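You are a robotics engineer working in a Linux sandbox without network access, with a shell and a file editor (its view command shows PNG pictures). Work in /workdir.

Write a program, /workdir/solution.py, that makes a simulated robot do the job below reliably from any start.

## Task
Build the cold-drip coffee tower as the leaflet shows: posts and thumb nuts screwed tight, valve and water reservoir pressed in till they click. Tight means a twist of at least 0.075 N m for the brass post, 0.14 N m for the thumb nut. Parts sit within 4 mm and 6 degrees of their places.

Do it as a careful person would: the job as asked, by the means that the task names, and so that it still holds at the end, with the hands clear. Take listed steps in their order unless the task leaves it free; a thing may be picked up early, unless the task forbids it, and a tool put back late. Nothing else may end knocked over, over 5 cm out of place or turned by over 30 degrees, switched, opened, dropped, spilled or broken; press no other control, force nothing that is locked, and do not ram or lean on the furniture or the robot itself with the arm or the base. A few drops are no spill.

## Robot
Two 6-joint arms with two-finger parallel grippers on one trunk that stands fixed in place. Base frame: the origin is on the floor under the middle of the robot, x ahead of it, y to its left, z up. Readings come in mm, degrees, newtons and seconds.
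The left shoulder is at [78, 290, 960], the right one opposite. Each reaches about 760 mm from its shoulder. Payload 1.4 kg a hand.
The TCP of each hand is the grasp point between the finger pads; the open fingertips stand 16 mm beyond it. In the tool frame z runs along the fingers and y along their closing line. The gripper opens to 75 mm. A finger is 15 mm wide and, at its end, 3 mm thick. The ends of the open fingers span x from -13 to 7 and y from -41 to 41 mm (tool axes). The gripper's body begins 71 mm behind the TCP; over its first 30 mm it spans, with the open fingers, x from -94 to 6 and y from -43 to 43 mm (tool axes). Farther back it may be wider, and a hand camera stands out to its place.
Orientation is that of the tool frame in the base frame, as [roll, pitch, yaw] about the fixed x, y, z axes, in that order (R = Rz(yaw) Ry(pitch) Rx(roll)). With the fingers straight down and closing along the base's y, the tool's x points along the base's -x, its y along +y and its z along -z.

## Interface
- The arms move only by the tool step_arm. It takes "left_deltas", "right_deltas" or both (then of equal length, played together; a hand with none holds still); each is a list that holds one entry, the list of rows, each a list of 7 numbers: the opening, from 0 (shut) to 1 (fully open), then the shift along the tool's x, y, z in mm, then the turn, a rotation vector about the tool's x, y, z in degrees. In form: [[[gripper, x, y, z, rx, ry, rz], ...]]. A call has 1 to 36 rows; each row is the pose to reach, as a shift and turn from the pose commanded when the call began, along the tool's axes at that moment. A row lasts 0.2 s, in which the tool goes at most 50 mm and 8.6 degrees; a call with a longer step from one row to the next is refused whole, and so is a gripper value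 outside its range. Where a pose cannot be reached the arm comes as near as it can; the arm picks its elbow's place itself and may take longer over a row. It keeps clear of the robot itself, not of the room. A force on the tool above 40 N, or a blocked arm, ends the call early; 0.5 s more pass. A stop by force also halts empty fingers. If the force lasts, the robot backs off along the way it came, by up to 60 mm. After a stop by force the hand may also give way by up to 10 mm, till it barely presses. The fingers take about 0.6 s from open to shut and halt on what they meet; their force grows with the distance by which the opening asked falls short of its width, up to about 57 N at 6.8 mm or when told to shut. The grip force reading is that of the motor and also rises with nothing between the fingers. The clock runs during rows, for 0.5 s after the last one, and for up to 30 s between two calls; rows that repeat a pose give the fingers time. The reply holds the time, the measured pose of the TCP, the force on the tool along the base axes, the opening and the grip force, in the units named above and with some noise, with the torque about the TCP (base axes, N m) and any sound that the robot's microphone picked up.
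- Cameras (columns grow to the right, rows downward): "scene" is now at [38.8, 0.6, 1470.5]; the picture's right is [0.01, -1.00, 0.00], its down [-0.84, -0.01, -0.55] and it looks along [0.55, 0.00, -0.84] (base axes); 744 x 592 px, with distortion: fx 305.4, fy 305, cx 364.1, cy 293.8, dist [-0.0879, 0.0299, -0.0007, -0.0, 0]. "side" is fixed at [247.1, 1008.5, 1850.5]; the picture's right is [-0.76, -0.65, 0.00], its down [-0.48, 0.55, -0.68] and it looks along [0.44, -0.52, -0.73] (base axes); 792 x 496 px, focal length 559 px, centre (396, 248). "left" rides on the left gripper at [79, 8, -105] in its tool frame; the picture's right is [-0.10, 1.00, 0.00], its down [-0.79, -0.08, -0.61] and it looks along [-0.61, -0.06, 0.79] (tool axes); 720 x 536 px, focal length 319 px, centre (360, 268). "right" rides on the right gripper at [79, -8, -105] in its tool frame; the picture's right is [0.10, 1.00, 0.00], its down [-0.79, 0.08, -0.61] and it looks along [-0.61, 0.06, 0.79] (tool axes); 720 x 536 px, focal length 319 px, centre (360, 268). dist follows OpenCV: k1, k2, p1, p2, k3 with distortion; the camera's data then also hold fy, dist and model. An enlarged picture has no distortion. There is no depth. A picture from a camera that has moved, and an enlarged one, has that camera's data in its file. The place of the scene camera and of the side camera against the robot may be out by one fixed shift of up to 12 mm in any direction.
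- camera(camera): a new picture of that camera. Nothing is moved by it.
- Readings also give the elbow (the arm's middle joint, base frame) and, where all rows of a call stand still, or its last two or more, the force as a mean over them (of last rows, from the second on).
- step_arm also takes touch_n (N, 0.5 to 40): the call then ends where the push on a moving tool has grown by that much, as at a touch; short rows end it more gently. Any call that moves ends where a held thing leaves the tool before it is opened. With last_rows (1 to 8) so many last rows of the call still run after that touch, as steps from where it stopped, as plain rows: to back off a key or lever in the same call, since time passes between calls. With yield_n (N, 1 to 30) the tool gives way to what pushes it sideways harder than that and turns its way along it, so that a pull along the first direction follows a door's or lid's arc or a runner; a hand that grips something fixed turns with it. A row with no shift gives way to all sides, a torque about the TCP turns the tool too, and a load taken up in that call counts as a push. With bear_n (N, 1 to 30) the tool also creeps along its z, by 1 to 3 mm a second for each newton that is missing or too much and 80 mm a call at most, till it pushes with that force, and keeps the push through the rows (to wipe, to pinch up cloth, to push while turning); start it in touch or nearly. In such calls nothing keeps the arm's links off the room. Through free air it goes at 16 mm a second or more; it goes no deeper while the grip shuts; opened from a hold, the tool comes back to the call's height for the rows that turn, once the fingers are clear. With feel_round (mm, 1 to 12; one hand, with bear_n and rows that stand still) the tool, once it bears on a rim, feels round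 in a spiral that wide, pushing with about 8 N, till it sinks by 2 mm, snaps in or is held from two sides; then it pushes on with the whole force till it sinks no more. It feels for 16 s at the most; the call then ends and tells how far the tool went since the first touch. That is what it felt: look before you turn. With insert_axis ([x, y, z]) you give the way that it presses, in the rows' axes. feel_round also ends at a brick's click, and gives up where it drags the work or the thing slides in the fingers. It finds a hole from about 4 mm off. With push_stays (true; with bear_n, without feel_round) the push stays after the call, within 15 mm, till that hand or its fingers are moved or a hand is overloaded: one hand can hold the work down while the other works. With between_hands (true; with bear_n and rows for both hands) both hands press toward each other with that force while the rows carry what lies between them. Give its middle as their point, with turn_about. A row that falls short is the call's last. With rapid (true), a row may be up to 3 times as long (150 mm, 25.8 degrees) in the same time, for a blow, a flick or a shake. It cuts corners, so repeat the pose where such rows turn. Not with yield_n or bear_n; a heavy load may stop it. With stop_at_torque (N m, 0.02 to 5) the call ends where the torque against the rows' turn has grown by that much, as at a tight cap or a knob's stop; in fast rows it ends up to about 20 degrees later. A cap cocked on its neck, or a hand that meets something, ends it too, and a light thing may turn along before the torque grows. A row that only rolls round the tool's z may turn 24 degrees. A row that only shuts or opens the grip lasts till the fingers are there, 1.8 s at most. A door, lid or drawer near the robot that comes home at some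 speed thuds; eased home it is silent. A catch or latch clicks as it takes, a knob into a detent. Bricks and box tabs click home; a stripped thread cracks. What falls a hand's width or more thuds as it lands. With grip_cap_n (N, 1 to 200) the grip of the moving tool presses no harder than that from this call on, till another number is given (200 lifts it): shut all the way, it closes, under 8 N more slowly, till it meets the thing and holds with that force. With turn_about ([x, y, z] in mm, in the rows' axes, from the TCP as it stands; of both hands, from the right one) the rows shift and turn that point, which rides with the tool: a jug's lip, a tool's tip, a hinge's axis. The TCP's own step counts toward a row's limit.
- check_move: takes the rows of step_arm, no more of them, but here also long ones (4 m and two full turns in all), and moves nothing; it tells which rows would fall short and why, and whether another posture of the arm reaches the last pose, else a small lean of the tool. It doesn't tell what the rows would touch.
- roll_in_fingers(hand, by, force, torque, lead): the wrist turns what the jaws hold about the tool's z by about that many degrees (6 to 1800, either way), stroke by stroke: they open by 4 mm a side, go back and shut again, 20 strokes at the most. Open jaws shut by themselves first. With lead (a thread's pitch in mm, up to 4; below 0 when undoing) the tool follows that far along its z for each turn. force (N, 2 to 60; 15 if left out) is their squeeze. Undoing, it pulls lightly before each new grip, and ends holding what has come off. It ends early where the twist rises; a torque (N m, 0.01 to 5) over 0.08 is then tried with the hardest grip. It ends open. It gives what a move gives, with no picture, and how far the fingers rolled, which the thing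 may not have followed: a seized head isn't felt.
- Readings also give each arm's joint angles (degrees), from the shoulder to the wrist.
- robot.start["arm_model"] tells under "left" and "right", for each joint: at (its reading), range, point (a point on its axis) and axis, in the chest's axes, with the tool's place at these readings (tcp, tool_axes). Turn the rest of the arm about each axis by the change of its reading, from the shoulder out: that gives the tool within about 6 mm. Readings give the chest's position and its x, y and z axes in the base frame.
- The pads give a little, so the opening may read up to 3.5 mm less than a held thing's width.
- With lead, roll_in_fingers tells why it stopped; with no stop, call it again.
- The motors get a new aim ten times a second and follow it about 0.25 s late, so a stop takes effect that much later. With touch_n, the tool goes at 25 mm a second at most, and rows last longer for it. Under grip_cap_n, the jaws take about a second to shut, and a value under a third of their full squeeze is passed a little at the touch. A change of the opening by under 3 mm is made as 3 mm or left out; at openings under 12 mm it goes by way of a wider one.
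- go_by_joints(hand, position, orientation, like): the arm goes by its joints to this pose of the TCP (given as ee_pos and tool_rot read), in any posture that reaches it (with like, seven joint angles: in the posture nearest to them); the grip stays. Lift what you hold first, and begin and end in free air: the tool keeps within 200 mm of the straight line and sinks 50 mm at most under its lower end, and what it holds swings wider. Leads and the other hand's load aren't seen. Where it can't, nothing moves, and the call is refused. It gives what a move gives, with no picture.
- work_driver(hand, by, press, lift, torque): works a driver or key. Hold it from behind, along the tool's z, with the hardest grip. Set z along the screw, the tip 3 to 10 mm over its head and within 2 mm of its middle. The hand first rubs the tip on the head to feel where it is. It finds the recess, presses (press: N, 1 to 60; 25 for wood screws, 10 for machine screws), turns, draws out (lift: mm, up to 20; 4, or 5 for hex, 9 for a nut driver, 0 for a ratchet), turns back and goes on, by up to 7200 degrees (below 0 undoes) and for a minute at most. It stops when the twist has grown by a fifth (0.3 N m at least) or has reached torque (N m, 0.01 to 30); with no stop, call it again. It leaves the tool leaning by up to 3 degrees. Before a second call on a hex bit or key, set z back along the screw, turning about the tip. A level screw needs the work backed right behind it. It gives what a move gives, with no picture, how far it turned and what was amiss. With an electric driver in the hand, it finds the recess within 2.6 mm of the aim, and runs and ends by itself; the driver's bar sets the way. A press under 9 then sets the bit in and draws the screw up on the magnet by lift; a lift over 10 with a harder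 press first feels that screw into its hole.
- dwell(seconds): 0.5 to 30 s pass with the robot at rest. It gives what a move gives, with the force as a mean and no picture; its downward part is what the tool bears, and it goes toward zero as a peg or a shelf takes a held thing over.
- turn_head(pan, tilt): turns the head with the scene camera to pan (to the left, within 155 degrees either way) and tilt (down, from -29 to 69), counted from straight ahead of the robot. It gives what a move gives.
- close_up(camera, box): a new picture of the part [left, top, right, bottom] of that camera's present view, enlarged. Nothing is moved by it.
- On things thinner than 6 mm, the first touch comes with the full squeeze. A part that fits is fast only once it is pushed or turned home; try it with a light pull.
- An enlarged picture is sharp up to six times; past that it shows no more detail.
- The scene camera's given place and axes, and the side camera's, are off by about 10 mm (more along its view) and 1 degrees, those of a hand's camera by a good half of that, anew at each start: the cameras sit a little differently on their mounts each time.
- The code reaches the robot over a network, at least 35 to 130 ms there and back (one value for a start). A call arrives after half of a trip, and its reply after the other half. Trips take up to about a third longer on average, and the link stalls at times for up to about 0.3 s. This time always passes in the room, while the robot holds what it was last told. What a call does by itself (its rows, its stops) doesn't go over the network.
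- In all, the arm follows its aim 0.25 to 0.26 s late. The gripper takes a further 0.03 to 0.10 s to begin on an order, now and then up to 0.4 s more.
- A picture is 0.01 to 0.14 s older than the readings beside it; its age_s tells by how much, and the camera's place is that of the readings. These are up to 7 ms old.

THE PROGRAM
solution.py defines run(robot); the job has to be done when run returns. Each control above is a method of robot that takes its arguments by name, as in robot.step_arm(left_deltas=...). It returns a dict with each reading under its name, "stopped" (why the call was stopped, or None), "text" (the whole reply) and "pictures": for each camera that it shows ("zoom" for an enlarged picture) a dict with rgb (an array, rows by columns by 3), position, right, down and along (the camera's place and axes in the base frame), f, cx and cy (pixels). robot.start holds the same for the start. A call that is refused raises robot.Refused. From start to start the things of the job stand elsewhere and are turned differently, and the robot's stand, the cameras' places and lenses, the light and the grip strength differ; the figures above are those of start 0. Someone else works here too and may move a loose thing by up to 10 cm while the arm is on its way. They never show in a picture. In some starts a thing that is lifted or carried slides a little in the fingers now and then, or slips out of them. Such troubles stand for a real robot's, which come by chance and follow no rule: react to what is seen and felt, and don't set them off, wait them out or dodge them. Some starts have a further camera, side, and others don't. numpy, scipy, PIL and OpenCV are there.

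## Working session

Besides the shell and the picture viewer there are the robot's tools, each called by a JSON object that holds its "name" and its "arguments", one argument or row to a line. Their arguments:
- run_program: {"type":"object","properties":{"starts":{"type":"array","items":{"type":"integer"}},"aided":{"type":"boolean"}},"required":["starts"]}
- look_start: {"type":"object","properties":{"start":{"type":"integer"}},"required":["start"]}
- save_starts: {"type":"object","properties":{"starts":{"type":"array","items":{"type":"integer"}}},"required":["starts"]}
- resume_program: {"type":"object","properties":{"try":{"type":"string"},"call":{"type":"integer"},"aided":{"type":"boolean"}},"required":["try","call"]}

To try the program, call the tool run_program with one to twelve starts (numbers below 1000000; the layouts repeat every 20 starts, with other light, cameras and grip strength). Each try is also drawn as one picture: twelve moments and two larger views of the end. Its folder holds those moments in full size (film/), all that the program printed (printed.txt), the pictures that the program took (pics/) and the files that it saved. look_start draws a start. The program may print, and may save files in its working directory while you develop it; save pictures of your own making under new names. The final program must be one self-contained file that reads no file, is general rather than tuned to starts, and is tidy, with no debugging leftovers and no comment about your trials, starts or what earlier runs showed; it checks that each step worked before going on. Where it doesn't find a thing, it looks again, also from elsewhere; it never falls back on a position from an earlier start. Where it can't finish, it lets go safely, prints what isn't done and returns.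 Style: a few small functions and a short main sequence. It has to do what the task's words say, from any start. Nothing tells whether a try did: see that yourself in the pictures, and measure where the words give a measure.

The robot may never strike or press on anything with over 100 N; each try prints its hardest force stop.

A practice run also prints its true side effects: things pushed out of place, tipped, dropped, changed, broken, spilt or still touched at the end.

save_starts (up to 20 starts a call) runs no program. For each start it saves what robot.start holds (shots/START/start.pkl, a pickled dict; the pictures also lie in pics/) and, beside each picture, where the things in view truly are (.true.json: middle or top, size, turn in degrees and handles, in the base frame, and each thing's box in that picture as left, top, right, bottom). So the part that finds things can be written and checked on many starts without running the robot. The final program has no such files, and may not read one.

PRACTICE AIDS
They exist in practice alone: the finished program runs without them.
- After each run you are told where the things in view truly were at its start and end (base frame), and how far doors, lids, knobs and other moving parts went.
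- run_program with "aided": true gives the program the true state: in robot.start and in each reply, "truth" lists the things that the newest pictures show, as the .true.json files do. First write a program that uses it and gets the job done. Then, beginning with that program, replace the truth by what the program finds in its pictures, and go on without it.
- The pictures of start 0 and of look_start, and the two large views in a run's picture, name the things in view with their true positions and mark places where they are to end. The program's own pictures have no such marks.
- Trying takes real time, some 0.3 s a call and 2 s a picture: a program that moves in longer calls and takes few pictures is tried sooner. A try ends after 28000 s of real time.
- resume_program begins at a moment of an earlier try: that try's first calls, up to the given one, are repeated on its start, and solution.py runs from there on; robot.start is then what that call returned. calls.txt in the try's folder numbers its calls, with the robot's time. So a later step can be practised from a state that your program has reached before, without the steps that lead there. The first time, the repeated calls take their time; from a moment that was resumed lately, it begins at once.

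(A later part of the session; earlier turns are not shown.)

```bash
cd /workdir/dev; cat src/50_grips.py src/90_main.py src/45_cell.py
```

```text
# ---------------------------------------------------------------- choosing grips

Grip = collections.namedtuple("Grip", "tool width cost")  # the tool's pose in the part's frame
Reach = collections.namedtuple("Reach", "cost arm grip tool away")  # a grip put on a part; open fingers come from away

# Where a round part may be pinched: height, diameter, and how far from the TCP toward the fingertips.
PINCHES = {
    "post": [(70, 15.8, 2), (45, 15.8, 2), (125, 11, 2), (170, 11, 2)],
    "flask": [(26, 64, 2)],
    "chamber": [(45, 52, 2)],
    "filter": [(34, 11, 9), (38, 11, 8), (2, 43, 6)],
    "spreader": [(14.5, 54, 8), (7, 54, 9), (0, 43.2, 13)],
    "nut": [(14.5, 21.8, 7), (11, 21.8, 11.5)],
    "valve": [(38, 32, 6), (43, 32, 9), (27, 32, 9), (12, 13, 9), (25, 32, 13)],
    "reservoir": [(55, 58, 2), (75, 58, 6), (41, 58, 6), (6, 14, 9)],
    "cover": [(25, 16, 9), (13, 60, 9), (8, 60, 8)],
}
FACES = {"valve": (12, 35, 26), "nut": (1.5, 11.5, 23)}  # a pinch on its two faces, when it lies crosswise: radius, height, width
POKES = [(70, 0), (55, 0), (42, 0), (35, 0), (40, 35), (40, -35), (36, 90), (36, -90)]  # dip and roll of shut fingers that press
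PICK_LIFT, RELEASE = 35, 8
DIPS = (-90, -60, -45, -30, -15, 0, 10, 20, 30, 38, 45, 52, 60, 75, 90)


def pinch(point, heading, dip, roll, depth):
    return tool_pose(point, heading, dip, roll) @ shift(0, 0, -depth)


def gripper(T, gap):
    hand = Body("hand", PALM, T)
    return [hand] + [Body("finger", solids, shift(0, side * gap / 2, 0), hand) for solids, side in zip(FINGERS, (1, -1))]


def apart(bodies, others):
    rows = np.vstack([body.skin() for body in bodies])
    return min((other.distance(rows[:, :3], 60) - rows[:, 3]).min() for other in others)


@functools.cache
def grips(name):
    """The grips that a part allows, the best first."""
    if name in PINCHES:
        found = [Grip(pinch((0, 0, height), 0, dip, roll, depth), width, 6 * rank + abs(dip - 45) / 8 + roll / 60)
                 for rank, (height, width, depth) in enumerate(PINCHES[name]) for dip in DIPS for roll in (0, 180)]
    else:
        found = [Grip(pinch((x, y, 6), heading, 0, roll, 0), 12, abs(heading - 90) / 15 + abs(x) / 6)
                 for x, y in ((0, -32 if name == "wide shelf" else -23), (45, -10), (-45, -10))
                 for heading in (50, 70, 90, 110, 130) for roll in (90, -90)]
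        found += [Grip(pinch((x, 0, 2.8 + 9.5 * np.cos(np.radians(dip - 45))), heading, dip, 0, 9), 30, x / 20 + abs(dip - 70) / 15)
                  for x in (58, 74) for heading in (0, 180) for dip in (45, 60, 75, 90)]
    if name in FACES:
        radius, height, width = FACES[name]
        found += [Grip(pinch((radius, 0, height), heading, 0, roll, 11) @ shift(x, 0, 0), width, 40 + abs(heading - 180) / 10)
                  for heading in range(90, 271, 15) for roll in (90, -90) for x in (0, -4)]
    part = Body(name, SHAPES[name], np.eye(4))
    return sorted((g for g in found if apart(gripper(g.tool, g.width + 3), [part]) > 0.8), key=lambda g: g.cost)


@functools.cache
def symmetries(name):
    return [pose(rot("z", angle)) for angle in range(0, 360, 10 if name in PINCHES else 180)]


def open_gap(grip, spare=14):
    return min(grip.width + spare, 75)


def held_grip(arm):
    return Grip(inv(arm.held.T), arm.gap + 0.6, 0)


@contextlib.contextmanager
def supposing(thing, **values):
    """Gives attributes other values for a while."""
    before = {key: getattr(thing, key) for key in values}
    vars(thing).update(values)
    try:
        yield
    finally:
        vars(thing).update(before)


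@contextlib.contextmanager
def posed(arm, q, gap):
    """Shows the arm in another posture for a while."""
    arm.show(q, gap)
    try:
        yield
    finally:
        arm.show(arm.posture, arm.gap)


def strain(postures):
    """A cost that grows as postures near the joint limits or bend the wrist aside."""
    if any(q is None for q in postures):
        return np.inf
    return 30 / min(joint_margin(q) for q in postures) + abs(postures[0][4] - 90) / 20 + abs(postures[0][5]) / 60


def find_reach(cell, arm, grip, part, place, lift, spare, room=1.2):
    """The easiest free way to have this grip on the part at a place, and lift mm above it."""
    tools = [place @ S @ grip.tool for S in symmetries(part.name)]
    postures = [[arm.posture_for(shift(0, 0, z) @ T, 2.5) for z in (0, lift)] for T in tools]
    whim = max(cell.attempt - 1, 0)  # so that a way that keeps failing gives place to others
    costs = [strain(pair) for pair in postures] + whim * (DICE.random(len(tools)) + 4 * DICE.random())
    free = functools.partial(cell.clearance, arm, caution=6, ignore=arm.partner.bodies)
    with supposing(part, T=place, parent=None), supposing(arm, held=None):
        for k in np.argsort(costs)[:np.isfinite(costs).sum()]:
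            if free(postures[k][:1], open_gap(grip, spare))[0] < room:
                continue
            with supposing(part, T=shift(0, 0, -1000)):
                if free(postures[k][1:], grip.width + 3)[0] < room:
                    continue
            for away in 50 * unit([UP - 2 * tools[k][:3, 2], -tools[k][:3, 2], UP]):
                way = [arm.posture_for(shift(away * share) @ tools[k], 2.5) for share in (0.15, 0.35, 0.65, 1)]
                if strain(way) < np.inf and (free(way, open_gap(grip, spare)) > room + np.array([0, 0, 0.8, 2.8])).all():
                    return Reach(costs[k] + grip.cost / 2, arm, grip, tools[k], away)


def find_meeting(cell, part, give, take):
    """Where one hand can pass the part to the other: the giver's posture, and the taker's Reach."""
    giver, taker, back = give.arm, take.arm, shift(0, 0, -50)
    holding = [body for z in (0, -20) for body in gripper(give.grip.tool @ shift(0, 0, z), open_gap(give.grip))]
    tools = [S @ take.grip.tool for S in symmetries(part.name)]
    gaps = [apart(gripper(T, open_gap(take.grip)) + gripper(T @ shift(0, 0, -20), take.grip.width), holding) for T in tools]
    roomy = [(T, gap) for T, gap in zip(tools, gaps) if gap > 5]
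    choices = []
    for R, (T, gap) in zip(Rotation.random(2000, 0).as_matrix(), itertools.cycle(roomy)):
        place = pose(R, DICE.uniform((330, -80, 980), (480, 80, 1100))) @ shift(-part.solids[0].box.mean(0))
        if (place @ T)[0, 2] > -0.2 and (place @ give.grip.tool)[0, 2] > -0.2:
            pairs = [[arm.posture_for(place @ tool @ step, 8) for step in (np.eye(4), back)]
                     for arm, tool in ((giver, give.grip.tool), (taker, T))]
            choices.append((sum(map(strain, pairs)) + 150 / gap, place, place @ T, pairs))
    for cost, place, tool, (giving, taking) in sorted(choices, key=first)[:40]:
        if cost < np.inf and cell.clearance(giver, giving, 75, taker.bodies + [part]).min() > 25:
            with posed(giver, giving[0], give.grip.width), supposing(part, T=place, parent=None), supposing(taker, held=None):
                others = [body for body in cell.parts + cell.furniture if body is not part]
                if (cell.clearance(taker, taking, open_gap(take.grip)).min() > 1.2 and apart([part], others) > 25
                        and cell.clearance(taker, taking, 75, giver.fingers + [giver.hand, part]).min() > 25):
                    return giving[0], Reach(cost, taker, take.grip, tool, -50 * tool[:3, 2])


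def reaches(cell, part, *where):
    found = (find_reach(cell, arm, grip, part, *where) for grip in grips(part.name) for arm in cell.arms)
    return (reach for reach in found if reach)


def plan_grips(cell, part, goal, lift):
    """The grip that brings the part to its goal, or else two, with a hand-over between them; None if there are none."""
    starts = [Reach(0, arm, held_grip(arm), None, None) for arm in cell.arms if arm.held is part]
    ends, direct, best = [], [], (np.inf, None)
    room = 1.2 if any(reaches(cell, part, goal, lift, RELEASE)) else -0.5
    for end in reaches(cell, part, goal, lift, RELEASE, room):
        ends.append(end)
        start = not starts and find_reach(cell, end.arm, end.grip, part, part.world, PICK_LIFT, 14)
        direct += [start._replace(cost=start.cost + end.cost)] if start else []
        if direct and min(map(first, direct)) < end.grip.cost + 5:
            break
    if direct:
        return [min(direct, key=first)]
    starts = starts or list(reaches(cell, part, part.world, PICK_LIFT, 14))
    pairs = sorted(((a.cost + b.cost, [a, b]) for a, b in itertools.product(starts, ends) if a.arm is not b.arm), key=first)
    for count, (cost, pair) in enumerate(pairs):
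        if cost + 12 > best[0] or count > (40 if best[1] else 150):
            break
        meeting = find_meeting(cell, part, *pair)
        best = min(best, (cost + meeting[1].cost, pair), key=first) if meeting else best
    return best[1]


# ---------------------------------------------------------------- the job

# The leaflet's steps: each part, and where along the base it goes.
STEPS = [("post", -POST_SPAN), ("post", POST_SPAN), ("flask", 0), ("wide shelf", 0), ("chamber", 0), ("filter", 0),
         ("spreader", 0), ("narrow shelf", 0), ("nut", -POST_SPAN), ("nut", POST_SPAN), ("valve", 0), ("reservoir", 0),
         ("cover", 0)]
ATTEMPTS = 14


def get_ready(cell):
    """Clears the view, finds all things, and measures the arms against them."""
    for arm in cell.arms:
        raised = arm.posture + (PARKED - arm.posture) * (0.08, 0.35, 0.35, 0.35, 0.35, 0.35)
        arm.follow(densely([arm.posture, raised, PARKED], 40), 60, free=True)
    survey(cell, cell.panorama(cell.head, cuboid(200, 950, -700, 700, TABLE, TABLE + 100)))
    for arm in cell.arms:
        cell.fit_mount(arm)
        cell.calibrate(arm)
        cell.park(arm)


def choose(cell, name, x):
    """The part for a step: the one that is already in its place or in a hand, or else a loose one."""
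    parts = [part for part in cell.named(name) if part.parent is not cell.base or abs(part.T[0, 3] - x) < 10]
    if not parts or cell.base in cell.missing:
        raise Trouble(f"the {'base' if parts else name} is nowhere to be seen")
    return min(parts, key=lambda part: (part.parent is None, length(part.middle - cell.base.middle)))


def mount(cell, part, x):
    if part.parent is not cell.base:
        reach = set_in(cell, part, x)
        if part.name in CLICKS:
            return press_home(cell, reach, x)
        let_go(cell, start_thread(cell, reach, x) if part.name in TIGHT else reach, x)
    if part.name in TIGHT:
        screw(cell, part, x)


def empty_hands(cell):
    for arm in cell.arms:
        if arm.held:
            put_down(cell, arm)
            cell.park(arm)


def do_step(cell, name, x):
    for cell.attempt in range(ATTEMPTS):
        try:
            stand_back(cell)
            if cell.attempt % 4 == 3:
                empty_hands(cell)
            review(cell)
            return mount(cell, choose(cell, name, x), x)
        except (Trouble, cell.robot.Refused) as trouble:
            print(f"Trying the {name} again: {trouble}.")
    raise Trouble(f"the {name} could not be mounted")


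def finish(cell):
    """Lays down whatever a hand still holds, and parks the arms."""
    for _ in range(3):
        with contextlib.suppress(Trouble, cell.robot.Refused):
            stand_back(cell)
            empty_hands(cell)


def run(robot):
    cell, steps = Cell(robot), list(STEPS)
    try:
        get_ready(cell)
        while steps:
            do_step(cell, *steps[0])
            steps.pop(0)
        print("The tower is built.")
    except (Trouble, robot.Refused) as trouble:
        print(f"Stopping, as {trouble}. Not done: {', '.join(name for name, _ in steps)}.")
    finish(cell)
# ---------------------------------------------------------------- the work cell

PARKED = np.array([-60.0, -20, 70, 60, 90, 0])
TILE = np.array([700, 546])  # the pixels that each enlarged picture adds to a panorama
CALIBRATION_POSES = [(340, 0, 65, 0), (340, -30, 50, 35), (290, -10, 80, -25), (350, 35, 60, 25), (400, 40, 40, -30),
                     (470, 0, 40, 0)]  # distance from the shoulder, heading, dip and roll


class Router:
    """Finds a path of postures that keeps room mm clear, or near its ends about as much as they have themselves."""

    def __init__(self, arm, goal, room, clearance):
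        self.arm, self.room, self.clearance, self.ends = arm, room, clearance, np.array([arm.posture, goal])
        at_ends = clearance(self.ends)
        if at_ends[1] < -2:
            raise NoWay(f"no room for the {arm.name} arm")
        self.least = np.clip(1, at_ends - 5, at_ends - 0.7)

    def is_free(self, a, b):
        for path in (densely([a, b], step) for step in (100, 14)):
            wanted = (self.least + 0.06 * span(path[:, None] - self.ends)).min(1)
            if (self.clearance(path) < np.minimum(wanted, self.room)).any():
                return False
        return True

    def stray(self, q):
        """A random posture near this one, more likely up and back."""
        T, size = forward(self.arm.side, q), DICE.choice((15, 40, 100))
        move = DICE.random(3) @ [UP, -T[:3, 2], 0.6 * DICE.normal(size=3)]
        return inverse(self.arm.side, pose(turn(DICE.normal(0, DICE.random() * size / 4, 3)) @ T[:3, :3], T[:3, 3] + size * move))

    def shorten(self, path):
        leap = next(k for k in range(len(path) - 1, 0, -1) if k == 1 or self.is_free(path[0], path[k]))
        return [path[0], *(self.shorten(path[leap:]) if leap < len(path) - 1 else path[-1:])]

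    def find(self):
        """Grows branches from both ends till two of them can be joined."""
        if self.is_free(*self.ends):
            return self.ends
        trees = [[[q]] for q in self.ends]
        for side in (0, 1) * 600:
            branch = trees[side][int(len(trees[side]) * DICE.random() ** 0.7)]
            q = self.stray(branch[-1])
            if self.arm.margin(q) > min(5, self.arm.margin(branch[-1])) and self.is_free(branch[-1], q):
                trees[side].append(branch + [q])
                other = max(trees[1 - side], key=lambda other: len(other) * DICE.random())
                if self.is_free(q, other[-1]):
                    return self.shorten((branch + [q] + other[::-1])[::1 - 2 * side])
        raise NoWay(f"no free way for the {self.arm.name} arm")


class Cell:
    """The robot and all that is known to be round it."""

    def __init__(self, robot):
        self.robot = robot
        self.arms = [Arm(robot, "left", 1), Arm(robot, "right", -1)]
        self.arms[0].partner, self.arms[1].partner = self.arms[::-1]
        self.head = Body("scene", T=given_pose(robot.start["pictures"]["scene"]))
        self.furniture = [Body("trunk", TRUNK, np.eye(4))]
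        self.missing, self.parts = [Body(name, SHAPES[name]) for name in SHAPES for _ in PEGS.get(name, "1")], []
        self.base, self.block = self.missing[:2]
        self.attempt = 0  # how often the present step has gone wrong

    def named(self, name):
        return [part for part in self.parts if part.name == name]

    def lose(self, part):
        self.parts.remove(part)
        self.missing.append(part)
        part.attach(None)

    @property
    def strictness(self):
        """A part that shows less than this share of its edges counts as moved."""
        return 0.45 - 0.018 * self.attempt

    @property
    def movables(self):
        return self.parts + self.arms[0].bodies + self.arms[1].bodies

    def enlarged(self, camera, slope, spread):
        """An enlarged picture round a ray of the camera; slope and spread (upward) are tangents of angles."""
        lens = self.robot.start["pictures"][camera.name]
        size, (k1, k2), r2 = np.array(lens["rgb"].shape[1::-1]), lens.get("dist", (0, 0))[:2], slope @ slope
        half = size * np.clip(lens["f"] * spread / size[1], 1 / 12, 1 / 2.2)
        centre = np.clip([lens["cx"], lens["cy"]] + lens["f"] * slope * (1 + k1 * r2 + k2 * r2 ** 2), half, size - half)
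        box = [int(x) for x in np.r_[centre - half, centre + half]]
        return self.robot.close_up(camera=camera.name, box=box)["pictures"]["zoom"]

    def view(self, camera, point=None, radius=0):
        """A new picture; if a point is given, an enlarged one of what lies within the radius of it."""
        if point is None:
            return View(self.robot.camera(camera=camera.name)["pictures"][camera.name], camera)
        P = apply(inv(camera.world), point)
        depth = max(P[2], 1)
        return View(self.enlarged(camera, P[:2] / depth, radius * length(P) / depth ** 2), camera)

    def panorama(self, camera, points):
        """A view of all the points, put together from enlarged pictures."""
        P, f = apply(inv(camera.world), points), 1400 if camera is self.head else 750
        pixels = f * np.clip(P[:, :2] / np.maximum(P[:, 2:], 1), (-0.85, -0.65), (0.85, 0.65))
        counts = np.ceil((np.ptp(pixels, axis=0) + 0.15 * f) / TILE).astype(int)
        size = counts * TILE
        corner, rgb = (pixels.min(0) + pixels.max(0) - size) / 2, np.zeros((*size[::-1], 3), np.uint8)
        for index in np.ndindex(*counts):
            tile = self.enlarged(camera, (corner + np.add(index, 0.5) * TILE) / f, 0.53 * TILE[1] / f)
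            k = f / tile["f"]
            warp = np.c_[k * np.eye(2), -corner - 0.5 - k * (np.array([tile["cx"], tile["cy"]]) - 0.5)]
            cv2.warpAffine(np.ascontiguousarray(tile["rgb"], np.uint8), warp, size, rgb, borderMode=cv2.BORDER_TRANSPARENT)
        return View({"rgb": rgb, "f": f, "cx": -corner[0], "cy": -corner[1]}, camera)

    def refit(self, views, freedoms, doubt=1.5, reach=6.0):
        """Fits the cameras, which may be off by doubt mm, and the bodies that are given a freedom, to the views."""
        unknowns = [Unknown(body, spread, apply(body.T @ inv(body.world), body.middle)) for body, spread in freedoms.items()]
        cameras = [view.camera for view in views]
        for arm in self.arms:
            if arm.camera in cameras:
                arm.frame.T = arm.root
                unknowns.append(Unknown(arm.frame, [doubt] * 3 + [doubt / 5] * 3, arm.hand.world[:3, 3]))
        if self.head in cameras:
            unknowns.append(Unknown(self.head, [0.1] * 3 + [0.02] * 3))
        return fit(itertools.product(views, self.parts), unknowns, self.movables, reach)

    def look(self, arm, point, freedoms, reach=6.0):
        """Refits to pictures of the point from the arm's own camera, and from the others that have it in view."""
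        views = [self.view(arm.camera), self.view(self.head, point, 130)]
        helper = arm.partner.camera
        if angle_between(apply(inv(helper.world), point), UP) < 42:
            views.append(self.view(helper, point, 95))
        return self.refit(views, freedoms, reach / 4, reach)

    def clearance(self, arm, postures, gap, ignore=(), caution=3):
        """For each posture, the least distance of the arm and its load from anything else."""
        load = [arm.held] if arm.held and arm.held not in ignore else []
        probes, own = [], []
        for q in postures:
            arm.show(q, gap)
            tip = np.vstack([arm.hand.skin(caution)] + [body.skin() for body in arm.fingers + load])
            own.append(min((link.distance(tip[::5, :3], 100) - tip[::5, 3]).min() for link in arm.links[:2]))
            probes.append(np.vstack([tip] + [link.skin(caution + 3) for link in arm.links[1:]]))
        arm.show(arm.posture, arm.gap)
        rows = np.vstack(probes)
        others = [b for b in self.furniture + self.movables if b not in arm.bodies + load and b not in ignore]
        distance = np.min([body.distance(rows[:, :3], 120) for body in others], 0) - rows[:, 3]
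        return np.minimum(distance.reshape(len(probes), -1).min(1), own)

    def room(self, arm, poses, ignore=()):
        """The least clearance of the arm in these poses of its tool; minus infinity if it does not reach them."""
        way = [arm.posture_for(T) for T in poses]
        return -np.inf if any(q is None for q in way) else self.clearance(arm, way, arm.gap, ignore).min()

    def travel(self, arm, goal, room=20.0):
        """Moves to a posture round all that is in the way, and the more slowly the nearer it passes."""
        if goal is None:
            raise NoWay(f"the {arm.name} arm cannot reach that far")
        clearance = functools.partial(self.clearance, arm, gap=max(arm.gap, arm.opening))
        path = densely(Router(arm, goal, room, clearance).find(), 20)[1:]
        arm.follow(path, np.clip(2.5 * clearance(path), 12, 45 if arm.held else 75), free=True)

    def park(self, arm):
        if length(arm.posture - PARKED) > 5:
            self.travel(arm, PARKED)

    def calibrate(self, arm):
        """Learns the arm's errors from pictures of the parts, taken in several postures."""
        ahead, doubt = unit((np.mean([part.middle for part in self.parts], 0) - arm_root(arm.side)) * [1, 1, 0]), 15.0
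        for distance, heading, dip, roll in CALIBRATION_POSES:
            T = tool_pose(arm_root(arm.side) + distance * ahead, bearing(ahead) + heading * arm.side, dip, roll * arm.side)
            postures = (arm.posture_for(shift(0, 0, z) @ T, 8) for z in range(-50, 200, 25))
            q = next((q for q in postures if q is not None and self.clearance(arm, [q], 75)[0] > 25 + 2 * doubt), None)
            if q is not None:
                self.travel(arm, q, 20 + 2 * doubt)
                if agreement(self.refit([self.view(arm.camera)], {}, doubt, 3 * doubt)) > 0.45:
                    arm.learn()
                    doubt = max(doubt / 3, 2.5)
                arm.frame.T = arm.root
        if len(arm.samples) < 3:
            raise Trouble(f"the {arm.name} hand's camera does not recognise the parts")

    def fit_mount(self, arm):
        """Finds where the camera sits on its hand, from the outline of the fingers at two openings."""
        sightings = []
        for opening in (20, 75):
            arm.spread(opening)
            outlines = [Body("outline", [Wire(FINGER_OUTLINE * [1, side, 1])], shift(0, side * arm.gap / 2, 0), arm.hand) for side in (1, -1)]
            sightings += itertools.product([self.view(arm.camera)], outlines)
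        fit(sightings, [Unknown(arm.camera, [8, 8, 8, 0.5, 0.5, 0.5])], [], 25)
```

```bash
cd /workdir/dev; cat src/80_fastening.py src/40_arm.py; cat exp3.py conf.py lab.py
```

```text
# ---------------------------------------------------------------- screwing and pressing

Sweep = collections.namedtuple("Sweep", "score arm grip headings")
HOLD_SPOTS = [(0, 0), (30, 40), (55, 35), (84, 35)]  # held down near its middle, the base turns least easily
PITCH, SINKING = 1.0, np.array([0.2, 0.2, 3, 0.1, 0.1, 0])  # the threads' pitch; how a part on one may have moved
PULSE = np.array([0.3, 0.55, 0.8, 1, 1, 1, 1, 0.7, 0.4, 0.15, 0])  # a push, row by row


def find_hold(cell, arm, x, y):
    """A pose in which the shut fingertips touch the base that far from its middle, with the hand over to its own side."""
    choices = []
    spots = apply(cell.base.world, list(itertools.product({-x, x}, {-y, y}, [BASE_TOP])))
    for spot, heading, (dip, roll) in itertools.product(spots, range(-90, 91, 15), POKES):
        T = tool_pose(spot, heading, dip, roll) @ shift(-FINGERTIP)
        postures = [arm.posture_for(shift(0, 0, z) @ T, 4) for z in (8, 30)]
        choices.append((strain(postures) + abs(roll) / 15 - arm.side * (T[1, 3] + apply(T, WRIST_IN_TOOL)[1]) / 20, T, postures))
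    for cost, T, postures in sorted(choices, key=first):
        if cost < np.inf and cell.clearance(arm, postures, 0, arm.partner.bodies, 13).min() > 4:
            return T


def find_sweep(cell, arm, part):
    """The best grip for turning a standing part, for its leverage and the length of its stroke, and the headings it passes."""
    def score(count):
        return 50 * np.log(count - 1) + 4 * grip.width - grip.cost if count > 5 else 0

    best, headings = Sweep(0, arm, None, []), np.arange(150, -151, -6)
    for grip in grips(part.name):
        postures = [arm.posture_for(pose(rot("z", h), part.world[:3, 3]) @ grip.tool, 6) for h in headings]
        free = np.array([q is not None and abs(q[4] - 90) < 68 and q[2] > 38 for q in postures])
        if score(free.sum()) > best.score:
            free[free] = cell.clearance(arm, list(itertools.compress(postures, free)), open_gap(grip), (), 12) > 2.5
            run = max((list(run) for ok, run in itertools.groupby(range(len(free)), free.__getitem__) if ok), key=len, default=[])
            best = max(best, Sweep(score(len(run)), arm, grip, headings[run]), key=first)
    return best


def plan_screwing(cell, part):
    """The best Sweep of one hand, and the pose in which the other holds the base down meanwhile."""
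    plans = []
    for helper, (x, y) in itertools.product(cell.arms, HOLD_SPOTS):
        hold = find_hold(cell, helper, x, y)
        if hold is not None:
            with posed(helper, helper.posture_for(hold), 0):
                sweep = find_sweep(cell, helper.partner, part)
            plans += [(sweep.score - 0.6 * x, sweep, hold)] if sweep.score else []
    if not plans:
        raise Trouble(f"no room to turn the {part.name}")
    return max(plans, key=first)[1:]


def path_round(sweep, part):
    """The postures in which the hand passes round the part's axis, clockwise."""
    path = [sweep.arm.posture_for(pose(rot("z", h), part.world[:3, 3]) @ sweep.grip.tool, -1) for h in sweep.headings]
    if any(q is None for q in path):
        raise Trouble(f"the {sweep.arm.name} arm cannot turn the {part.name}")
    return path


def hold_down(cell, arm, hold):
    """Presses the base onto the table with the shut fingertips."""
    arm.spread(0)
    cell.travel(arm, arm.posture_for(shift(0, 0, 30) @ hold))
    sight(cell, arm, cell.base, NUDGED)
    arm.glide(shift(0, 0, 5) @ hold, 10, free=True)
    arm.glide(hold, 4)
    arm.send([arm.posture] * 6, push=12)


def way_in(cell, sweep, part):
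    """Poses of the tool that lead from free air to the part, and round it to the middle of the sweep."""
    middle = np.median(sweep.headings)
    tools = [pose(rot("z", h), part.world[:3, 3]) @ sweep.grip.tool for h in sorted(sweep.headings, key=lambda h: abs(h - middle))]
    for tool, rise in itertools.product(tools, (0, 0.7, -0.4)):
        outside = shift(45 * unit(rise * UP - tool[:3, 2])) @ tool
        if cell.room(sweep.arm, [outside, blend(outside, tool, 0.6)], [part]) > 5:
            return outside, tool, tools[0]
    raise Trouble(f"no way in to the {part.name}")


def take_hold(cell, sweep, part, way):
    """Puts the open fingers round the part and tries the stroke, to learn the arm's errors along it."""
    arm, middle = sweep.arm, len(sweep.headings) // 2
    cell.travel(arm, arm.posture_for(way[0]))
    sight(cell, arm, part, SINKING)
    for T, pace in zip(way[1:], (12, 60)):
        arm.glide(T, pace, free=True)
    for leg in (np.s_[middle::-1], np.s_[:middle + 1], np.s_[middle:]):
        arm.follow(path_round(sweep, part)[leg], 60, free=True)
        with contextlib.suppress(Trouble):
            sight(cell, arm, part, SINKING / 4)
            arm.learn()


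def stroke(sweep, part, shut):
    """Ends the stroke under way, swings back open, and turns on till the wrist is straight; returns the twist felt there."""
    arm, path = sweep.arm, path_round(sweep, part)
    here, straight = span(path - arm.posture).argmin(), max(3, np.abs(np.array(path)[:, 4] - 90).argmin())
    legs = [(eased(arm.side, path[here:] + path[-1:], 70), arm.opening),
            (path[-1:] + eased(arm.side, path[::-1], 100), open_gap(sweep.grip)),
            (path[:1] + eased(arm.side, path[:straight + 1], 70), shut)]
    postures, openings = zip(*[(q, opening) for leg, opening in legs for q in leg])
    for k in range(0, len(postures), 36):
        arm.send(postures[k:k + 36], 0, openings[k:k + 36])
    return arm.twist


def tighten(cell, sweep, part):
    """Strokes till the twist has risen by what is asked, or two turns past the thread's length; returns that twist, if it rose."""
    arm, width, asked, twists = sweep.arm, sweep.grip.width, TIGHT[part.name], [0.0]
    while len(twists) < (SEATS[part.name].rest / PITCH + 2) * 360 / np.ptp(sweep.headings) + 2:
        shut = max(width - 4.3 - sum(twist > 0.1 for twist in twists), 0) if part.name == "nut" else 0
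        twists.append(stroke(sweep, part, shut))
        if arm.gap < width - 2.4:
            raise Trouble(f"the fingers have come off the {part.name}")
        if max(min(twists[-2:]), twists[-1] - 0.1) > np.clip(np.median(twists), 0.02, 0.04) + asked:
            return twists[-1]
        if len(twists) % 7 == 0:
            arm.spread(open_gap(sweep.grip))
            glance(cell, arm, part, SINKING)
            arm.spread(shut)


def start_thread(cell, reach, x):
    """Gives the held part a short turn under a light push, so that its thread catches; returns the turned Reach."""
    arm, axis = reach.arm, reach.arm.held.world[:3, 3]
    for angle in range(-30, 0, 5):
        R = rot("z", angle)
        if cell.room(arm, [about(axis, R) @ shift(share * reach.away) @ arm.hand.world for share in (0, 0.5, 1)], [arm.held]) > 3:
            arm.send([arm.posture] * 2, 3)
            arm.send([arm.posture_for(about(axis, rot("z", a)) @ arm.hand.world, -5) for a in np.linspace(0, angle, 8)], 3)
            arm.send([arm.posture] * 2)
            sight(cell, arm, arm.held, HELD, axis)
            if off_seat(cell, arm.held, x)[0] > 2.5:
                raise Trouble(f"the thread of the {arm.held.name} does not catch")
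            return reach._replace(away=R @ reach.away)
    return reach


def screw(cell, part, x):
    """Screws a part down stroke by stroke, till the fingers slip on it at more than the twist asked for."""
    stand_back(cell)
    sweep, hold = plan_screwing(cell, part)
    arm, helper = sweep.arm, sweep.arm.partner
    hold_down(cell, helper, hold)
    arm.spread(open_gap(sweep.grip))
    way = way_in(cell, sweep, part)
    take_hold(cell, sweep, part, way)
    felt = tighten(cell, sweep, part)
    arm.spread(open_gap(sweep.grip))
    for T, pace in zip(way[::-1], (60, 60, 15)):
        arm.glide(T, pace)
    helper.send([helper.posture] * 5)
    helper.glide(shift(0, 0, 30) @ helper.hand.world, 10)
    height, rest = SEATS[part.name][:2]
    part.T = shift(x, 0, BASE_TOP + height + rest / 2)
    sight(cell, arm, part, SINKING, part.world[:3, 3] + 20 * UP)
    if off_seat(cell, part, x)[1] > (0.6 * rest if felt else 1):
        raise Trouble(f"the {part.name} has not gone down its thread")
    if not felt and part.name == "nut":
        raise Trouble("the nut is not tight yet")
    part.T = shift(x, 0, BASE_TOP + height)
    print(f"The {part.name} is screwed down" + (f", with a twist of {felt:.2f} N m." if felt else " as far as it goes."))


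def press_home(cell, reach, x):
    """Presses the held part straight down, each time harder, till it is heard to snap in; then lets go."""
    arm, part = reach.arm, reach.arm.held
    arm.grip(200)
    for push in (4, 14, 19, 23, 27, 31):
        if "snap" not in arm.heard:
            sight(cell, arm, part, HELD)
            goal = shift(0, 0, off_seat(cell, part, x)[1] / 2) @ seat_of(cell, part, x) @ inv(part.T)
            arm.glide(goal, 6)
            with contextlib.suppress(Trouble):
                arm.send([arm.posture_for(goal, -1)] * len(PULSE), push * PULSE)
    release(reach)
    part.T = seat_of(cell, part, x)
    if "snap" not in arm.heard:
        raise Trouble(f"the {part.name} has not snapped in")
    part.attach(cell.base)


# ---------------------------------------------------------------- an arm

LINK_WEIGHTS = np.array([0, 12.8, 8.8, 4.4, 3.9, 6.9])
LINK_CENTRES = [(0, 0, 0), (0, 0, 132), (122, 0, 30), (74, 0, 0), (35, 0, 0), (90, 0, -5)]
STIFFNESS = np.array([1.4, 1.4, 1.4, 0.17, 0.17, 0.17])  # N m for each degree that a motor trails its command
FLEX = np.array([0.04, 0.048, 0.031, 0.23, 0.25, 0.23])  # degrees that a link bends beyond its motor, per N m
PLAY, DRAG = 0.12, np.array([0.5, 0.5, 0.5, 0.02, 0.02, 0.02])  # a link's play, and the torque that makes it trail
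FRICTION, LOAD_FRICTION = np.array([0.25, 0.25, 0.2, 0.3, 0.3, 0.3]), np.array([0, 0.05, 0.05, 0.2, 0.2, 0])
ERROR_SPREAD = np.array([[10, 10, 1.5, 0.2, 0.2, 1],  # the arm's place against the scene camera's map
                         [0.4, 0.4, 0.4, 4, 3, 3],  # offsets of the joints
                         [0, 0.006, 0.006, 0.03, 0.04, 0],  # more flex
                         [12, 6, 4, 0.3, 0.7, 0.4]])  # skew
SKEW_LIMIT = 11.3


def moments(side, q, points, forces):
    """Torque (N m) of each force, at its point, about each joint."""
    frames = link_frames(side, q)
    levers = np.asarray(points)[:, None] - np.array(frames)[:6, :3, 3]
    return (np.cross(levers, np.asarray(forces)[:, None]) * joint_axes(side, frames)).sum(2) / 1000


def own_weight(side, q):
    centres = [apply(F, centre) for F, centre in zip(link_frames(side, q), LINK_CENTRES)]
    return np.tril(moments(side, q, centres, np.outer(LINK_WEIGHTS, -UP))).sum(0)


def row_counts(side, path, pace):
    """How many rows each leg of a path takes at up to pace mm, and a fifth as many degrees, a row."""
    poses = np.array([forward(side, q) for q in path])
    turns = length(turn_vector(poses[:-1, :3, :3].transpose(0, 2, 1) @ poses[1:, :3, :3]))
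    return np.max([length(np.diff(poses[:, :3, 3], axis=0)), 5 * turns, 5 * np.abs(np.diff(path, axis=0)).max(1)], 0) / pace


def eased(side, path, pace):
    """One posture for each row along a path, with a soft start and stop."""
    run = np.r_[0, np.cumsum(row_counts(side, path, pace) + 1e-6)]
    count = int(run[-1]) + 3
    speed = np.r_[np.minimum(1, (np.minimum(np.arange(count), np.arange(count)[::-1]) + 0.5) / 2), 0]
    return list(np.array([np.interp(np.cumsum(speed) / speed.sum() * run[-1], run, joint) for joint in np.transpose(path)]).T)


class Arm:
    """An arm's shape, its true posture, and commands that make up for its soft and sticky joints."""

    def __init__(self, robot, name, side):
        self.robot, self.name, self.side = robot, name, side
        self.frame = Body("frame", T=np.eye(4))
        self.links = [Body("link", solids, parent=self.frame) for solids in LINKS]
        self.hand = Body("hand", PALM, parent=self.frame)
        self.fingers = [Body("finger", solids, parent=self.hand) for solids in FINGERS]
        self.errors, self.samples = np.zeros((4, 6)), []
        self.way, self.sag, self.drag = np.zeros(6), np.array([0, -0.2, -0.35, 0, 0, 0]), np.zeros(6)
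        self.opening, self.held, self.push, self.heard, self.partner = 75.0, None, 0.0, "", None
        self.command = self.read_joints(robot.start)
        self.camera = Body(name, T=inv(forward(side, self.command)) @ given_pose(robot.start["pictures"][name]), parent=self.hand)
        self.absorb(robot.start)

    @property
    def bodies(self):
        return self.links + [self.hand] + self.fingers

    @property
    def root(self):
        return pose(turn(self.errors[0, 3:]), self.errors[0, :3] + TABLE * UP) @ shift(-TABLE * UP)

    def read_joints(self, reply):
        """The joint angles, with their rounding refined by the tool's position."""
        q = np.delete(reply[self.name + "_joint angles"], 2)
        J = np.radians(jacobian(self.side, q)[:3])
        return q + J.T @ np.linalg.solve(J @ J.T + 20 * np.eye(3), reply[self.name + "_ee_pos"] - forward(self.side, q)[:3, 3])

    def load_torques(self, q, push):
        """The torques from the held part's weight, and from pushing down with it or with the fingertips."""
        point = FINGERTIP if self.held is None else apply(inv(self.hand.world), self.held.middle)
        weight = 0 if self.held is None else WEIGHTS.get(self.held.name, 0.3)
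        return moments(self.side, q, [apply(forward(self.side, q), point)], [(push - weight) * UP])[0]

    def skew(self, reading):
        """The part of the joints' error that acts like a shift and turn of the whole arm."""
        twist = np.r_[self.errors[3, :3], np.radians(self.errors[3, 3:])]
        change = np.degrees(np.linalg.solve(jacobian(self.side, reading, arm_root(self.side)), twist))
        return change * SKEW_LIMIT / max(length(change), SKEW_LIMIT)

    def give(self, torques, way):
        """The part of the joints' error that comes from offset, bending and play."""
        torques = torques - DRAG * way
        return self.errors[1] + (FLEX + self.errors[2]) * torques + PLAY * np.tanh(torques / 0.05)

    def true_posture(self, reading, torques, way):
        return reading + self.skew(reading) + self.give(torques, way)

    def reading_for(self, q, give, rounds=6):
        reading = q - give
        for _ in range(rounds):
            reading = q - give - self.skew(reading)
        return reading

    def lead(self, torques):
        """Degrees by which each joint's command has to be ahead of it, in the way that it moves."""
        return self.sag + self.way * (FRICTION + LOAD_FRICTION * np.abs(torques) + self.drag)

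    def absorb(self, reply):
        self.reading, self.gap = self.read_joints(reply), reply[self.name + "_finger_gap"]
        self.twist = reply[self.name + "_ft_torque"][2]
        weight = own_weight(self.side, self.reading + self.errors[1])
        self.yielded = self.reading - self.command + self.lead(weight)
< truncated lines 291-308 >
... if -2 < margin < 14 else margin

    def learn(self):
        """Refits the arm's errors to all poses in which the hand was seen, the present one included."""
        def misfit(scaled):
            self.errors = scaled.reshape(4, 6) * ERROR_SPREAD
            root = self.root
            E = np.array([inv(seen) @ root @ forward(self.side, self.true_posture(*state)) for *state, seen in self.samples])
            off = forward(self.side, self.true_posture(q, own_weight(self.side, q), np.zeros(6))) - truest
            return np.r_[E[:, :3, 3].ravel() / 0.7, turn_vector(E).ravel() / 0.15, off[:3, 3] / 1.5, scaled]

        truest = tool_pose((420, 300 * self.side, 810), 0, 85)  # where the readings are nearest to the truth
        q = inverse(self.side, truest)
        self.samples.append((self.reading, self.torques, self.way.copy(), self.hand.world))
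        start = (self.errors / np.maximum(ERROR_SPREAD, 1e-9)).ravel()
        misfit(least_squares(misfit, start, loss="soft_l1", f_scale=1.5, xtol=1e-3, ftol=1e-3).x)
        self.frame.T, self.posture = self.root, self.true_posture(self.reading, self.torques, self.way)
        self.show(self.posture, self.gap)

    def send(self, postures, push=0.0, openings=None):
        """One row for each posture. A joint's command leads by its friction, in the way it moves, and by its load."""
        rows, origin, turning_point = [], inv(forward(self.side, self.command)), self.posture
        pushes = push if np.ndim(push) else np.linspace(self.push, push, len(postures) + 1)[1:]
        for q, self.push, self.opening in zip(postures, pushes, openings or itertools.repeat(self.opening)):
            self.way = np.where(np.abs(q - turning_point) * JOINT_LEVERS > 0.8, np.sign(q - turning_point), self.way)
            turning_point = np.where((q - turning_point) * self.way > 0, q, turning_point)
            load = self.load_torques(q, self.push)
            torques = own_weight(self.side, q) + load
            self.command = self.reading_for(q, self.give(torques, self.way)) + self.lead(torques) - load / STIFFNESS
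            rows.append(self.row(origin @ forward(self.side, self.command)))
        return self.step(rows)

    def row(self, move=np.eye(4)):
        return np.r_[self.opening / 75, move[:3, 3], turn_vector(move)].tolist()

    def step(self, rows, **options):
        reply = self.robot.step_arm(**{self.name + "_deltas": [rows]}, rapid=True, **options)
        self.absorb(reply)
        self.heard += str(reply.get("heard") or "")
        if reply["stopped"]:
            self.partner.absorb(reply)
            self.relax()
            self.partner.relax()
            raise Trouble(f"the {self.name} arm was stopped: {reply['stopped']}")
        if self.held and self.gap < 4:
            raise Trouble(f"the {self.held.name} has slipped out of the fingers")
        return reply

    def relax(self):
        """Commands the pose that the arm reads, so that it pushes nothing and the command is known again."""
        self.command, self.way, self.push = self.reading, np.zeros(6), 0.0
        T = forward(self.side, self.command)
        angles = Rotation.from_matrix(T[:3, :3]).as_euler("xyz", degrees=True)
        with contextlib.suppress(self.robot.Refused):
            self.absorb(self.robot.go_by_joints(hand=self.name, position=T[:3, 3].tolist(), orientation=angles.tolist(),
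                                                like=np.insert(self.command, 2, 0).tolist()))

    def follow(self, path, pace, free=False):
        """Moves through the postures at up to pace mm, and a fifth as many degrees, a row.

        A move in free air teaches the arm how far its joints trail.
        """
        path, pace, half = np.array([self.posture, *path]), np.broadcast_to(pace, len(path)), len(path) // 2
        counts = row_counts(self.side, path, pace)
        if half and (counts.sum() > 32 or counts @ pace > 5 * 170):
            self.follow(path[1:half + 1], pace[:half])
            return self.follow(path[half + 1:], pace[half:], free)
        self.send(eased(self.side, path, pace))
        if np.abs(self.yielded).max() > 12:
            self.relax()
            raise Trouble(f"the {self.name} arm is off its course")
        miss = np.clip(path[-1] - self.posture, -0.6, 0.6)
        telling = free & (((self.posture - path[0]) * self.way > 0.1) | (miss * self.way > 0))
        self.sag = np.clip(self.sag + 0.25 * miss * telling, -1.2, 1.2)
        self.drag = np.clip(self.drag + 0.25 * miss * telling * self.way, -0.5, 0.8)

    def glide(self, T, pace, free=False):
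        """Moves the tool straight to a pose."""
        start = self.hand.world
        count = int(max(length(T[:3, 3] - start[:3, 3]) / 8, length(turn_vector(inv(start) @ T)) / 4)) + 1
        path = [self.posture_for(blend(start, T, (k + 1) / count), -1) for k in range(count)]
        if any(q is None for q in path):
            raise Trouble(f"the {self.name} arm cannot reach that far")
        self.follow(path, pace, free)

    def home_in(self, T, pace):
        """Glides to a pose in free air, and corrects what that missed."""
        for _ in range(3):
            self.glide(T, pace, free=True)
            if length((T - self.hand.world)[:3, 3]) < 1.6:
                return

    def grip(self, force):
        self.opening = 0.0
        self.step([self.row()], grip_cap_n=force)

    def still_holds(self):
        with contextlib.suppress(Trouble):
            self.opening = 0.0
            self.step([self.row()] * 8, grip_cap_n=30)
        return self.gap >= 4

    def spread(self, opening):
        self.opening = min(opening, 75.0)
        self.step([self.row()], grip_cap_n=200)


"""whole job under the harness; conf.py: FROM (step to resume at, None = whole), TO"""
from lab import *
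import lab,re,conf
KNOWN=set()
_get=Spy.__getattr__
def get(s,k):
    f=_get(s,k)
    def g(**a):
        r=f(**a)
        for line in r['text'].splitlines():
            key=re.sub(r'[-\d.]+','',line)[:60]
            if key not in KNOWN or re.search('sound|click|thud|crack|hear|left the|slid',line):
                KNOWN.add(key)
                with open('odd.txt','a') as o: print(N[0],k,line[:300],file=o)
        return r
    return g
Spy.__getattr__=get
def report(cell,name):
    if not cell.robot.truth: return
    cell.view(cell.head);b=[t for t in cell.robot.truth if NAME.get(t['name'])=='base']
    for t in cell.robot.truth:
        if NAME.get(t['name'])==name and b and length(np.subtract(t['centre'],b[0]['centre'])[:2])<100: print(name,(rot('z',-b[0]['yaw'])@np.subtract(t['centre'],[*b[0]['centre'][:2],0])).round().astype(int),t['tilt'] or '',end='')
    print(end='| ')
_do=tower.do_step
def do_step(cell,name,x,*a):
    k=STEPS.index((name,x));save(cell,f'step{k}');note('STEP',k,name)
    if k>=conf.TO: raise SystemError('stop')
    WATCH[:]=[1] if name in conf.WATCH and cell.robot.truth else [];CELL[:]=[cell]
    _do(cell,name,x,*a);report(cell,name)
tower.do_step=do_step
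_init=Trouble.__init__
def init(s,*a):
    _init(s,*a);note('TROUBLE',*a,[f.name for f in traceback.extract_stack()[-7:-1]])
Trouble.__init__=init
@guarded
def run(robot):
    k=conf.FROM
    if k is not None:
        cell=restore(robot,getattr(conf,'STATE',None) or latest(f'step{k}'));tower.Cell=lambda r:cell;tower.get_ready=lambda c:None;tower.STEPS=STEPS[k:]
    tower.run(robot)
FROM=None;TO=99;WATCH=[]
"""dev harness: logging, overlays, state pickles"""
from dv import *
import tower,time,os,traceback
LOG=[];N=[0]
class Spy:
    def __init__(s,robot): s.r=robot;s.start=robot.start;s.Refused=robot.Refused;s.truth=robot.start.get('truth');s.t=robot.start.get('time_s',0)
    def __getattr__(s,k):
        def f(**a):
            r=getattr(s.r,k)(**a);N[0]+=1;s.last=r
            if r.get('truth'): s.truth=r['truth']
            if 'time_s' in r: s.t=r['time_s']
            if r.get('stopped'): print(f'[{N[0]}] STOPPED',r['stopped'])
            for key in r:
                if 'sound' in key or 'hear' in key: print(f'[{N[0]}]',key,r[key])
            return r
        return f
def state(cell):
    B=cell.parts+cell.furniture+[b for a in cell.arms for b in (a.hand,)]
    ix=lambda b:None if b not in B else B.index(b)
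    return dict(n=N[0],head=cell.head.T,parts=[(b.name,b.T,ix(b.parent)) for b in cell.parts],furn=[(b.name,b.world) for b in cell.furniture],
      extra={k:v for k,v in vars(cell).items() if isinstance(v,(int,float,str,np.ndarray))},
      arms=[dict({k:v for k,v in vars(a).items() if isinstance(v,(float,int,np.ndarray)) or k=='samples'},cam=a.camera.T,fr=a.frame.T,held=ix(a.held)) for a in cell.arms])
def save(cell,tag):
    pickle.dump(dict(state(cell),start={k:v for k,v in cell.robot.start.items() if k!='pictures'},lens={c:dict(p,rgb=p['rgb'].shape) for c,p in cell.robot.start['pictures'].items()}),open(f'{tag}.pkl','wb'))
    print(f'{tag}@{N[0]} w{time.time()-T0:.0f}',end=' ')
class Fake:
    Refused=Exception;t=0
def restore(robot,path):
    S=pickle.load(open(path,'rb'));robot=robot or Fake()
    robot.start=dict(S['start'],pictures={c:dict(p,rgb=np.zeros(p['rgb'],np.uint8)) for c,p in S['lens'].items()})
    cell=Cell(robot);cell.head.T=S['head'];N[0]=S['n'];vars(cell).update(S['extra'])
    cell.parts=[]
    for n,T,_ in S['parts']:
        b=next(b for b in cell.missing if b.name==n);b.T=T;cell.missing.remove(b);cell.parts.append(b)
    cell.furniture=[Body(n,FURNITURE.get(n,TRUNK),T) for n,T in S['furn']]
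    B=cell.parts+cell.furniture+[a.hand for a in cell.arms]
    for b,(_,_,p) in zip(cell.parts,S['parts']): b.parent=None if p is None else B[p]
    for a,d in zip(cell.arms,S['arms']):
        d=dict(d);a.camera.T=d.pop('cam');a.frame.T=d.pop('fr');h=d.pop('held');vars(a).update(d);a.held=None if h is None else B[h];a.show(a.posture,a.gap)
    return cell
T0=time.time()
_step=Arm.step
def step(a,rows,**o):
    r=_step(a,rows,**o);n=a.name
    LOG.append(dict(n=N[0],t=r['time_s'],arm=n,rows=len(rows),cmd=a.command,read=a.reading,j=np.delete(r[n+'_joint angles'],2),pos=r[n+'_ee_pos'],way=a.way.copy(),gap=a.gap,hand=a.hand.world,F=r.get(n+'_mean force',r[n+'_wrist_force']),M=r[n+'_ft_torque'],grip=r[n+'_finger_force']))
    l=LOG[-1]
    with open('moves.txt','a') as f: print(l['n'],l['t'],n[0],len(rows),'p',l['hand'][:3,3].round(1),'lag',None if l['cmd'] is None else l['cmd']-l['read'],''.join('-0+'[int(w)+1] for w in a.way),'bias',np.r_[a.sag,a.drag],'gap',a.gap,l['grip'],'F',l['F'],l['M'],file=f)
    return r
Arm.step=step
_refit=Cell.refit
def refit(cell,views,freedoms,*a,**k):
    before={b:b.T.copy() for b in freedoms};hands=[x.hand.world for x in cell.arms];S=state(cell)
    m=_refit(cell,views,freedoms,*a,**k)
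    with open('moves.txt','a') as f:
        print(N[0],'LOOK %.2f'%agreement(m),[v.camera.name for v in views],*[f'{x.name} {x.hand.world[:3,3]-h[:3,3]} {length(turn_vector(x.hand.world@inv(h))):.2f}' for x,h in zip(cell.arms,hands) if x.camera in [v.camera for v in views]],
          *[f'| {b.name} {m[b].points},{m[b].share:.2f} {b.T[:3,3]-T[:3,3]} {turn_vector(b.T@inv(T))}' for b,T in before.items() if b in m],file=f)
    for i,v in enumerate(views):
        cv2.imwrite(f'v{N[0]:04d}{v.camera.name[0]}{i}.jpg',overlay(v,cell.parts,cell.movables,1),[1,88])
    return m
Cell.refit=refit
def true_cell(robot,run):
    cell=Cell(robot)
    for a in cell.arms: a.follow(densely([a.posture,PARKED],40),75)
    D,cell.parts,cam,V=world(run);cell.head.T=cam.T
    m=([t for t in truth(int(run.split('start')[1])) if 'menu' in t['name']]+[dict(centre=[380,611],yaw=-104)])[0]
    T=pose(rot('z',m['yaw']+98),(*m['centre'][:2],TABLE))@shift(-84,-217,0)
    cell.furniture+=[Body(n,s,T) for n,s in FURNITURE.items()]
    return cell
def tell(cell,*names):
    print('   truth',[(NAME[t['name']],t['centre'],t['yaw'],t['tilt']) for t in cell.robot.truth or [] if NAME.get(t['name']) in names])
def guarded(f):
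    def run(robot):
        try: f(Spy(robot))
        except Exception: print(traceback.format_exc()[-900:])
        pickle.dump(LOG,open('log.pkl','wb'))
    return run
def raw(a,Q,**k):
    o=inv(forward(a.side,a.command));rows=[]
    for q in Q:
        a.command=q;s=o@forward(a.side,q);rows.append([*s[:3,3],*turn_vector(s)])
    return a.step(rows,**k)
def direct(cell,part,goal,lift,arms=None):
    best=(np.inf,)
    for a in arms or cell.arms:
        for g in sorted(grips(part.name),key=lambda g:g.cost):
            if g.cost+4>best[0]: break
            c2,r2=find_reach(cell,a,part,goal,g,lift,8)
            if r2 is None: continue
            c1,r1=find_reach(cell,a,part,part.world,g,35,8)
            if c1+c2+g.cost<best[0]: best=(c1+c2+g.cost,r1,r2)
    return best
def desc(r): return f'{r.arm.name} w{r.grip.width} at{r.grip.tool[:3,3].round()} head {bearing(r.tool[:3,2]):.0f} dip {angle_between(r.tool[:3,2],UP)-90:.0f}'
def look3(cell,a,point,free):
    return cell.refit([cell.view(a.camera),cell.view(a.partner.camera,point,80),cell.view(cell.head,point,100)],free)
def upright(part,goal):
    return pose(swing(part.world[:3,2],UP)@part.world[:3,:3],goal[:3,3])
def where(part,goal): return f'off {part.world[:3,3]-goal[:3,3]} tilt {angle_between(part.world[:3,2],UP):.1f}'
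START=int(os.getcwd().split('start')[-1]) if 'start' in os.getcwd() else None
def latest(tag,start=None):
    import glob;return sorted(glob.glob(f'/workdir/runs/*_start{start or START}/{tag}.pkl'))[-1]
def note(*a):
    with open('moves.txt','a') as f: print(N[0],'##',*a,file=f)
_off=tower.off_seat
def off_seat(cell,part,x):
    r=_off(cell,part,x);note(part.name,'aside %.1f height %.1f turned %.1f'%r);return r
tower.off_seat=off_seat
_stroke=tower.stroke
def stroke(sw,p,*a):
    t=_stroke(sw,p,*a);note('twist %.2f'%t,np.ptp(sw.headings),sw.grip.width,*(truth_of(CELL[0],p) if WATCH else ()));return t
tower.stroke=stroke;CELL=[];WATCH=[]
def truth_of(cell,p):
    cell.view(cell.head);out=[]
    for n in {'base':0,'post':0,p.name:0}:
        t=min((t for t in cell.robot.truth or [] if NAME.get(t['name'])==n),key=lambda t:length(t['centre']-p.middle),default=None)
        if t: out+=[n,*(t['centre'][:2] if n=='base' else t['centre'][2:]),t['yaw'],t['tilt'] or '']
    return out
_plan=tower.plan_grips
def plan_grips(cell,p,*a):
    t=time.process_time();plan=_plan(cell,p,*a)
    note('PLAN',p.name,'%.1fs'%(time.process_time()-t),plan and [(r.arm.name,round(r.cost),r.grip.width,round(r.grip.tool[2,3]),round(angle_between(r.grip.tool[:3,2],UP)-90)) for r in plan]);return plan
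tower.plan_grips=plan_grips
def pano(s):
    d=os.path.dirname(latest('park',s));cell=restore(None,d+'/park.pkl')
    v=View(dict(rgb=cv2.imread(d+'/pano.png')[...,::-1],f=1400,cx=1050,cy=965),cell.head)
    tr=pickle.load(open(d+'/truth.pkl','rb'))
    return cell,v,tr
_locate=tower.locate
def locate(cell,views,part,*a):
    r=_locate(cell,views,part,*a);print(part.name,round(r,2),end='; ');return r
tower.locate=locate
```

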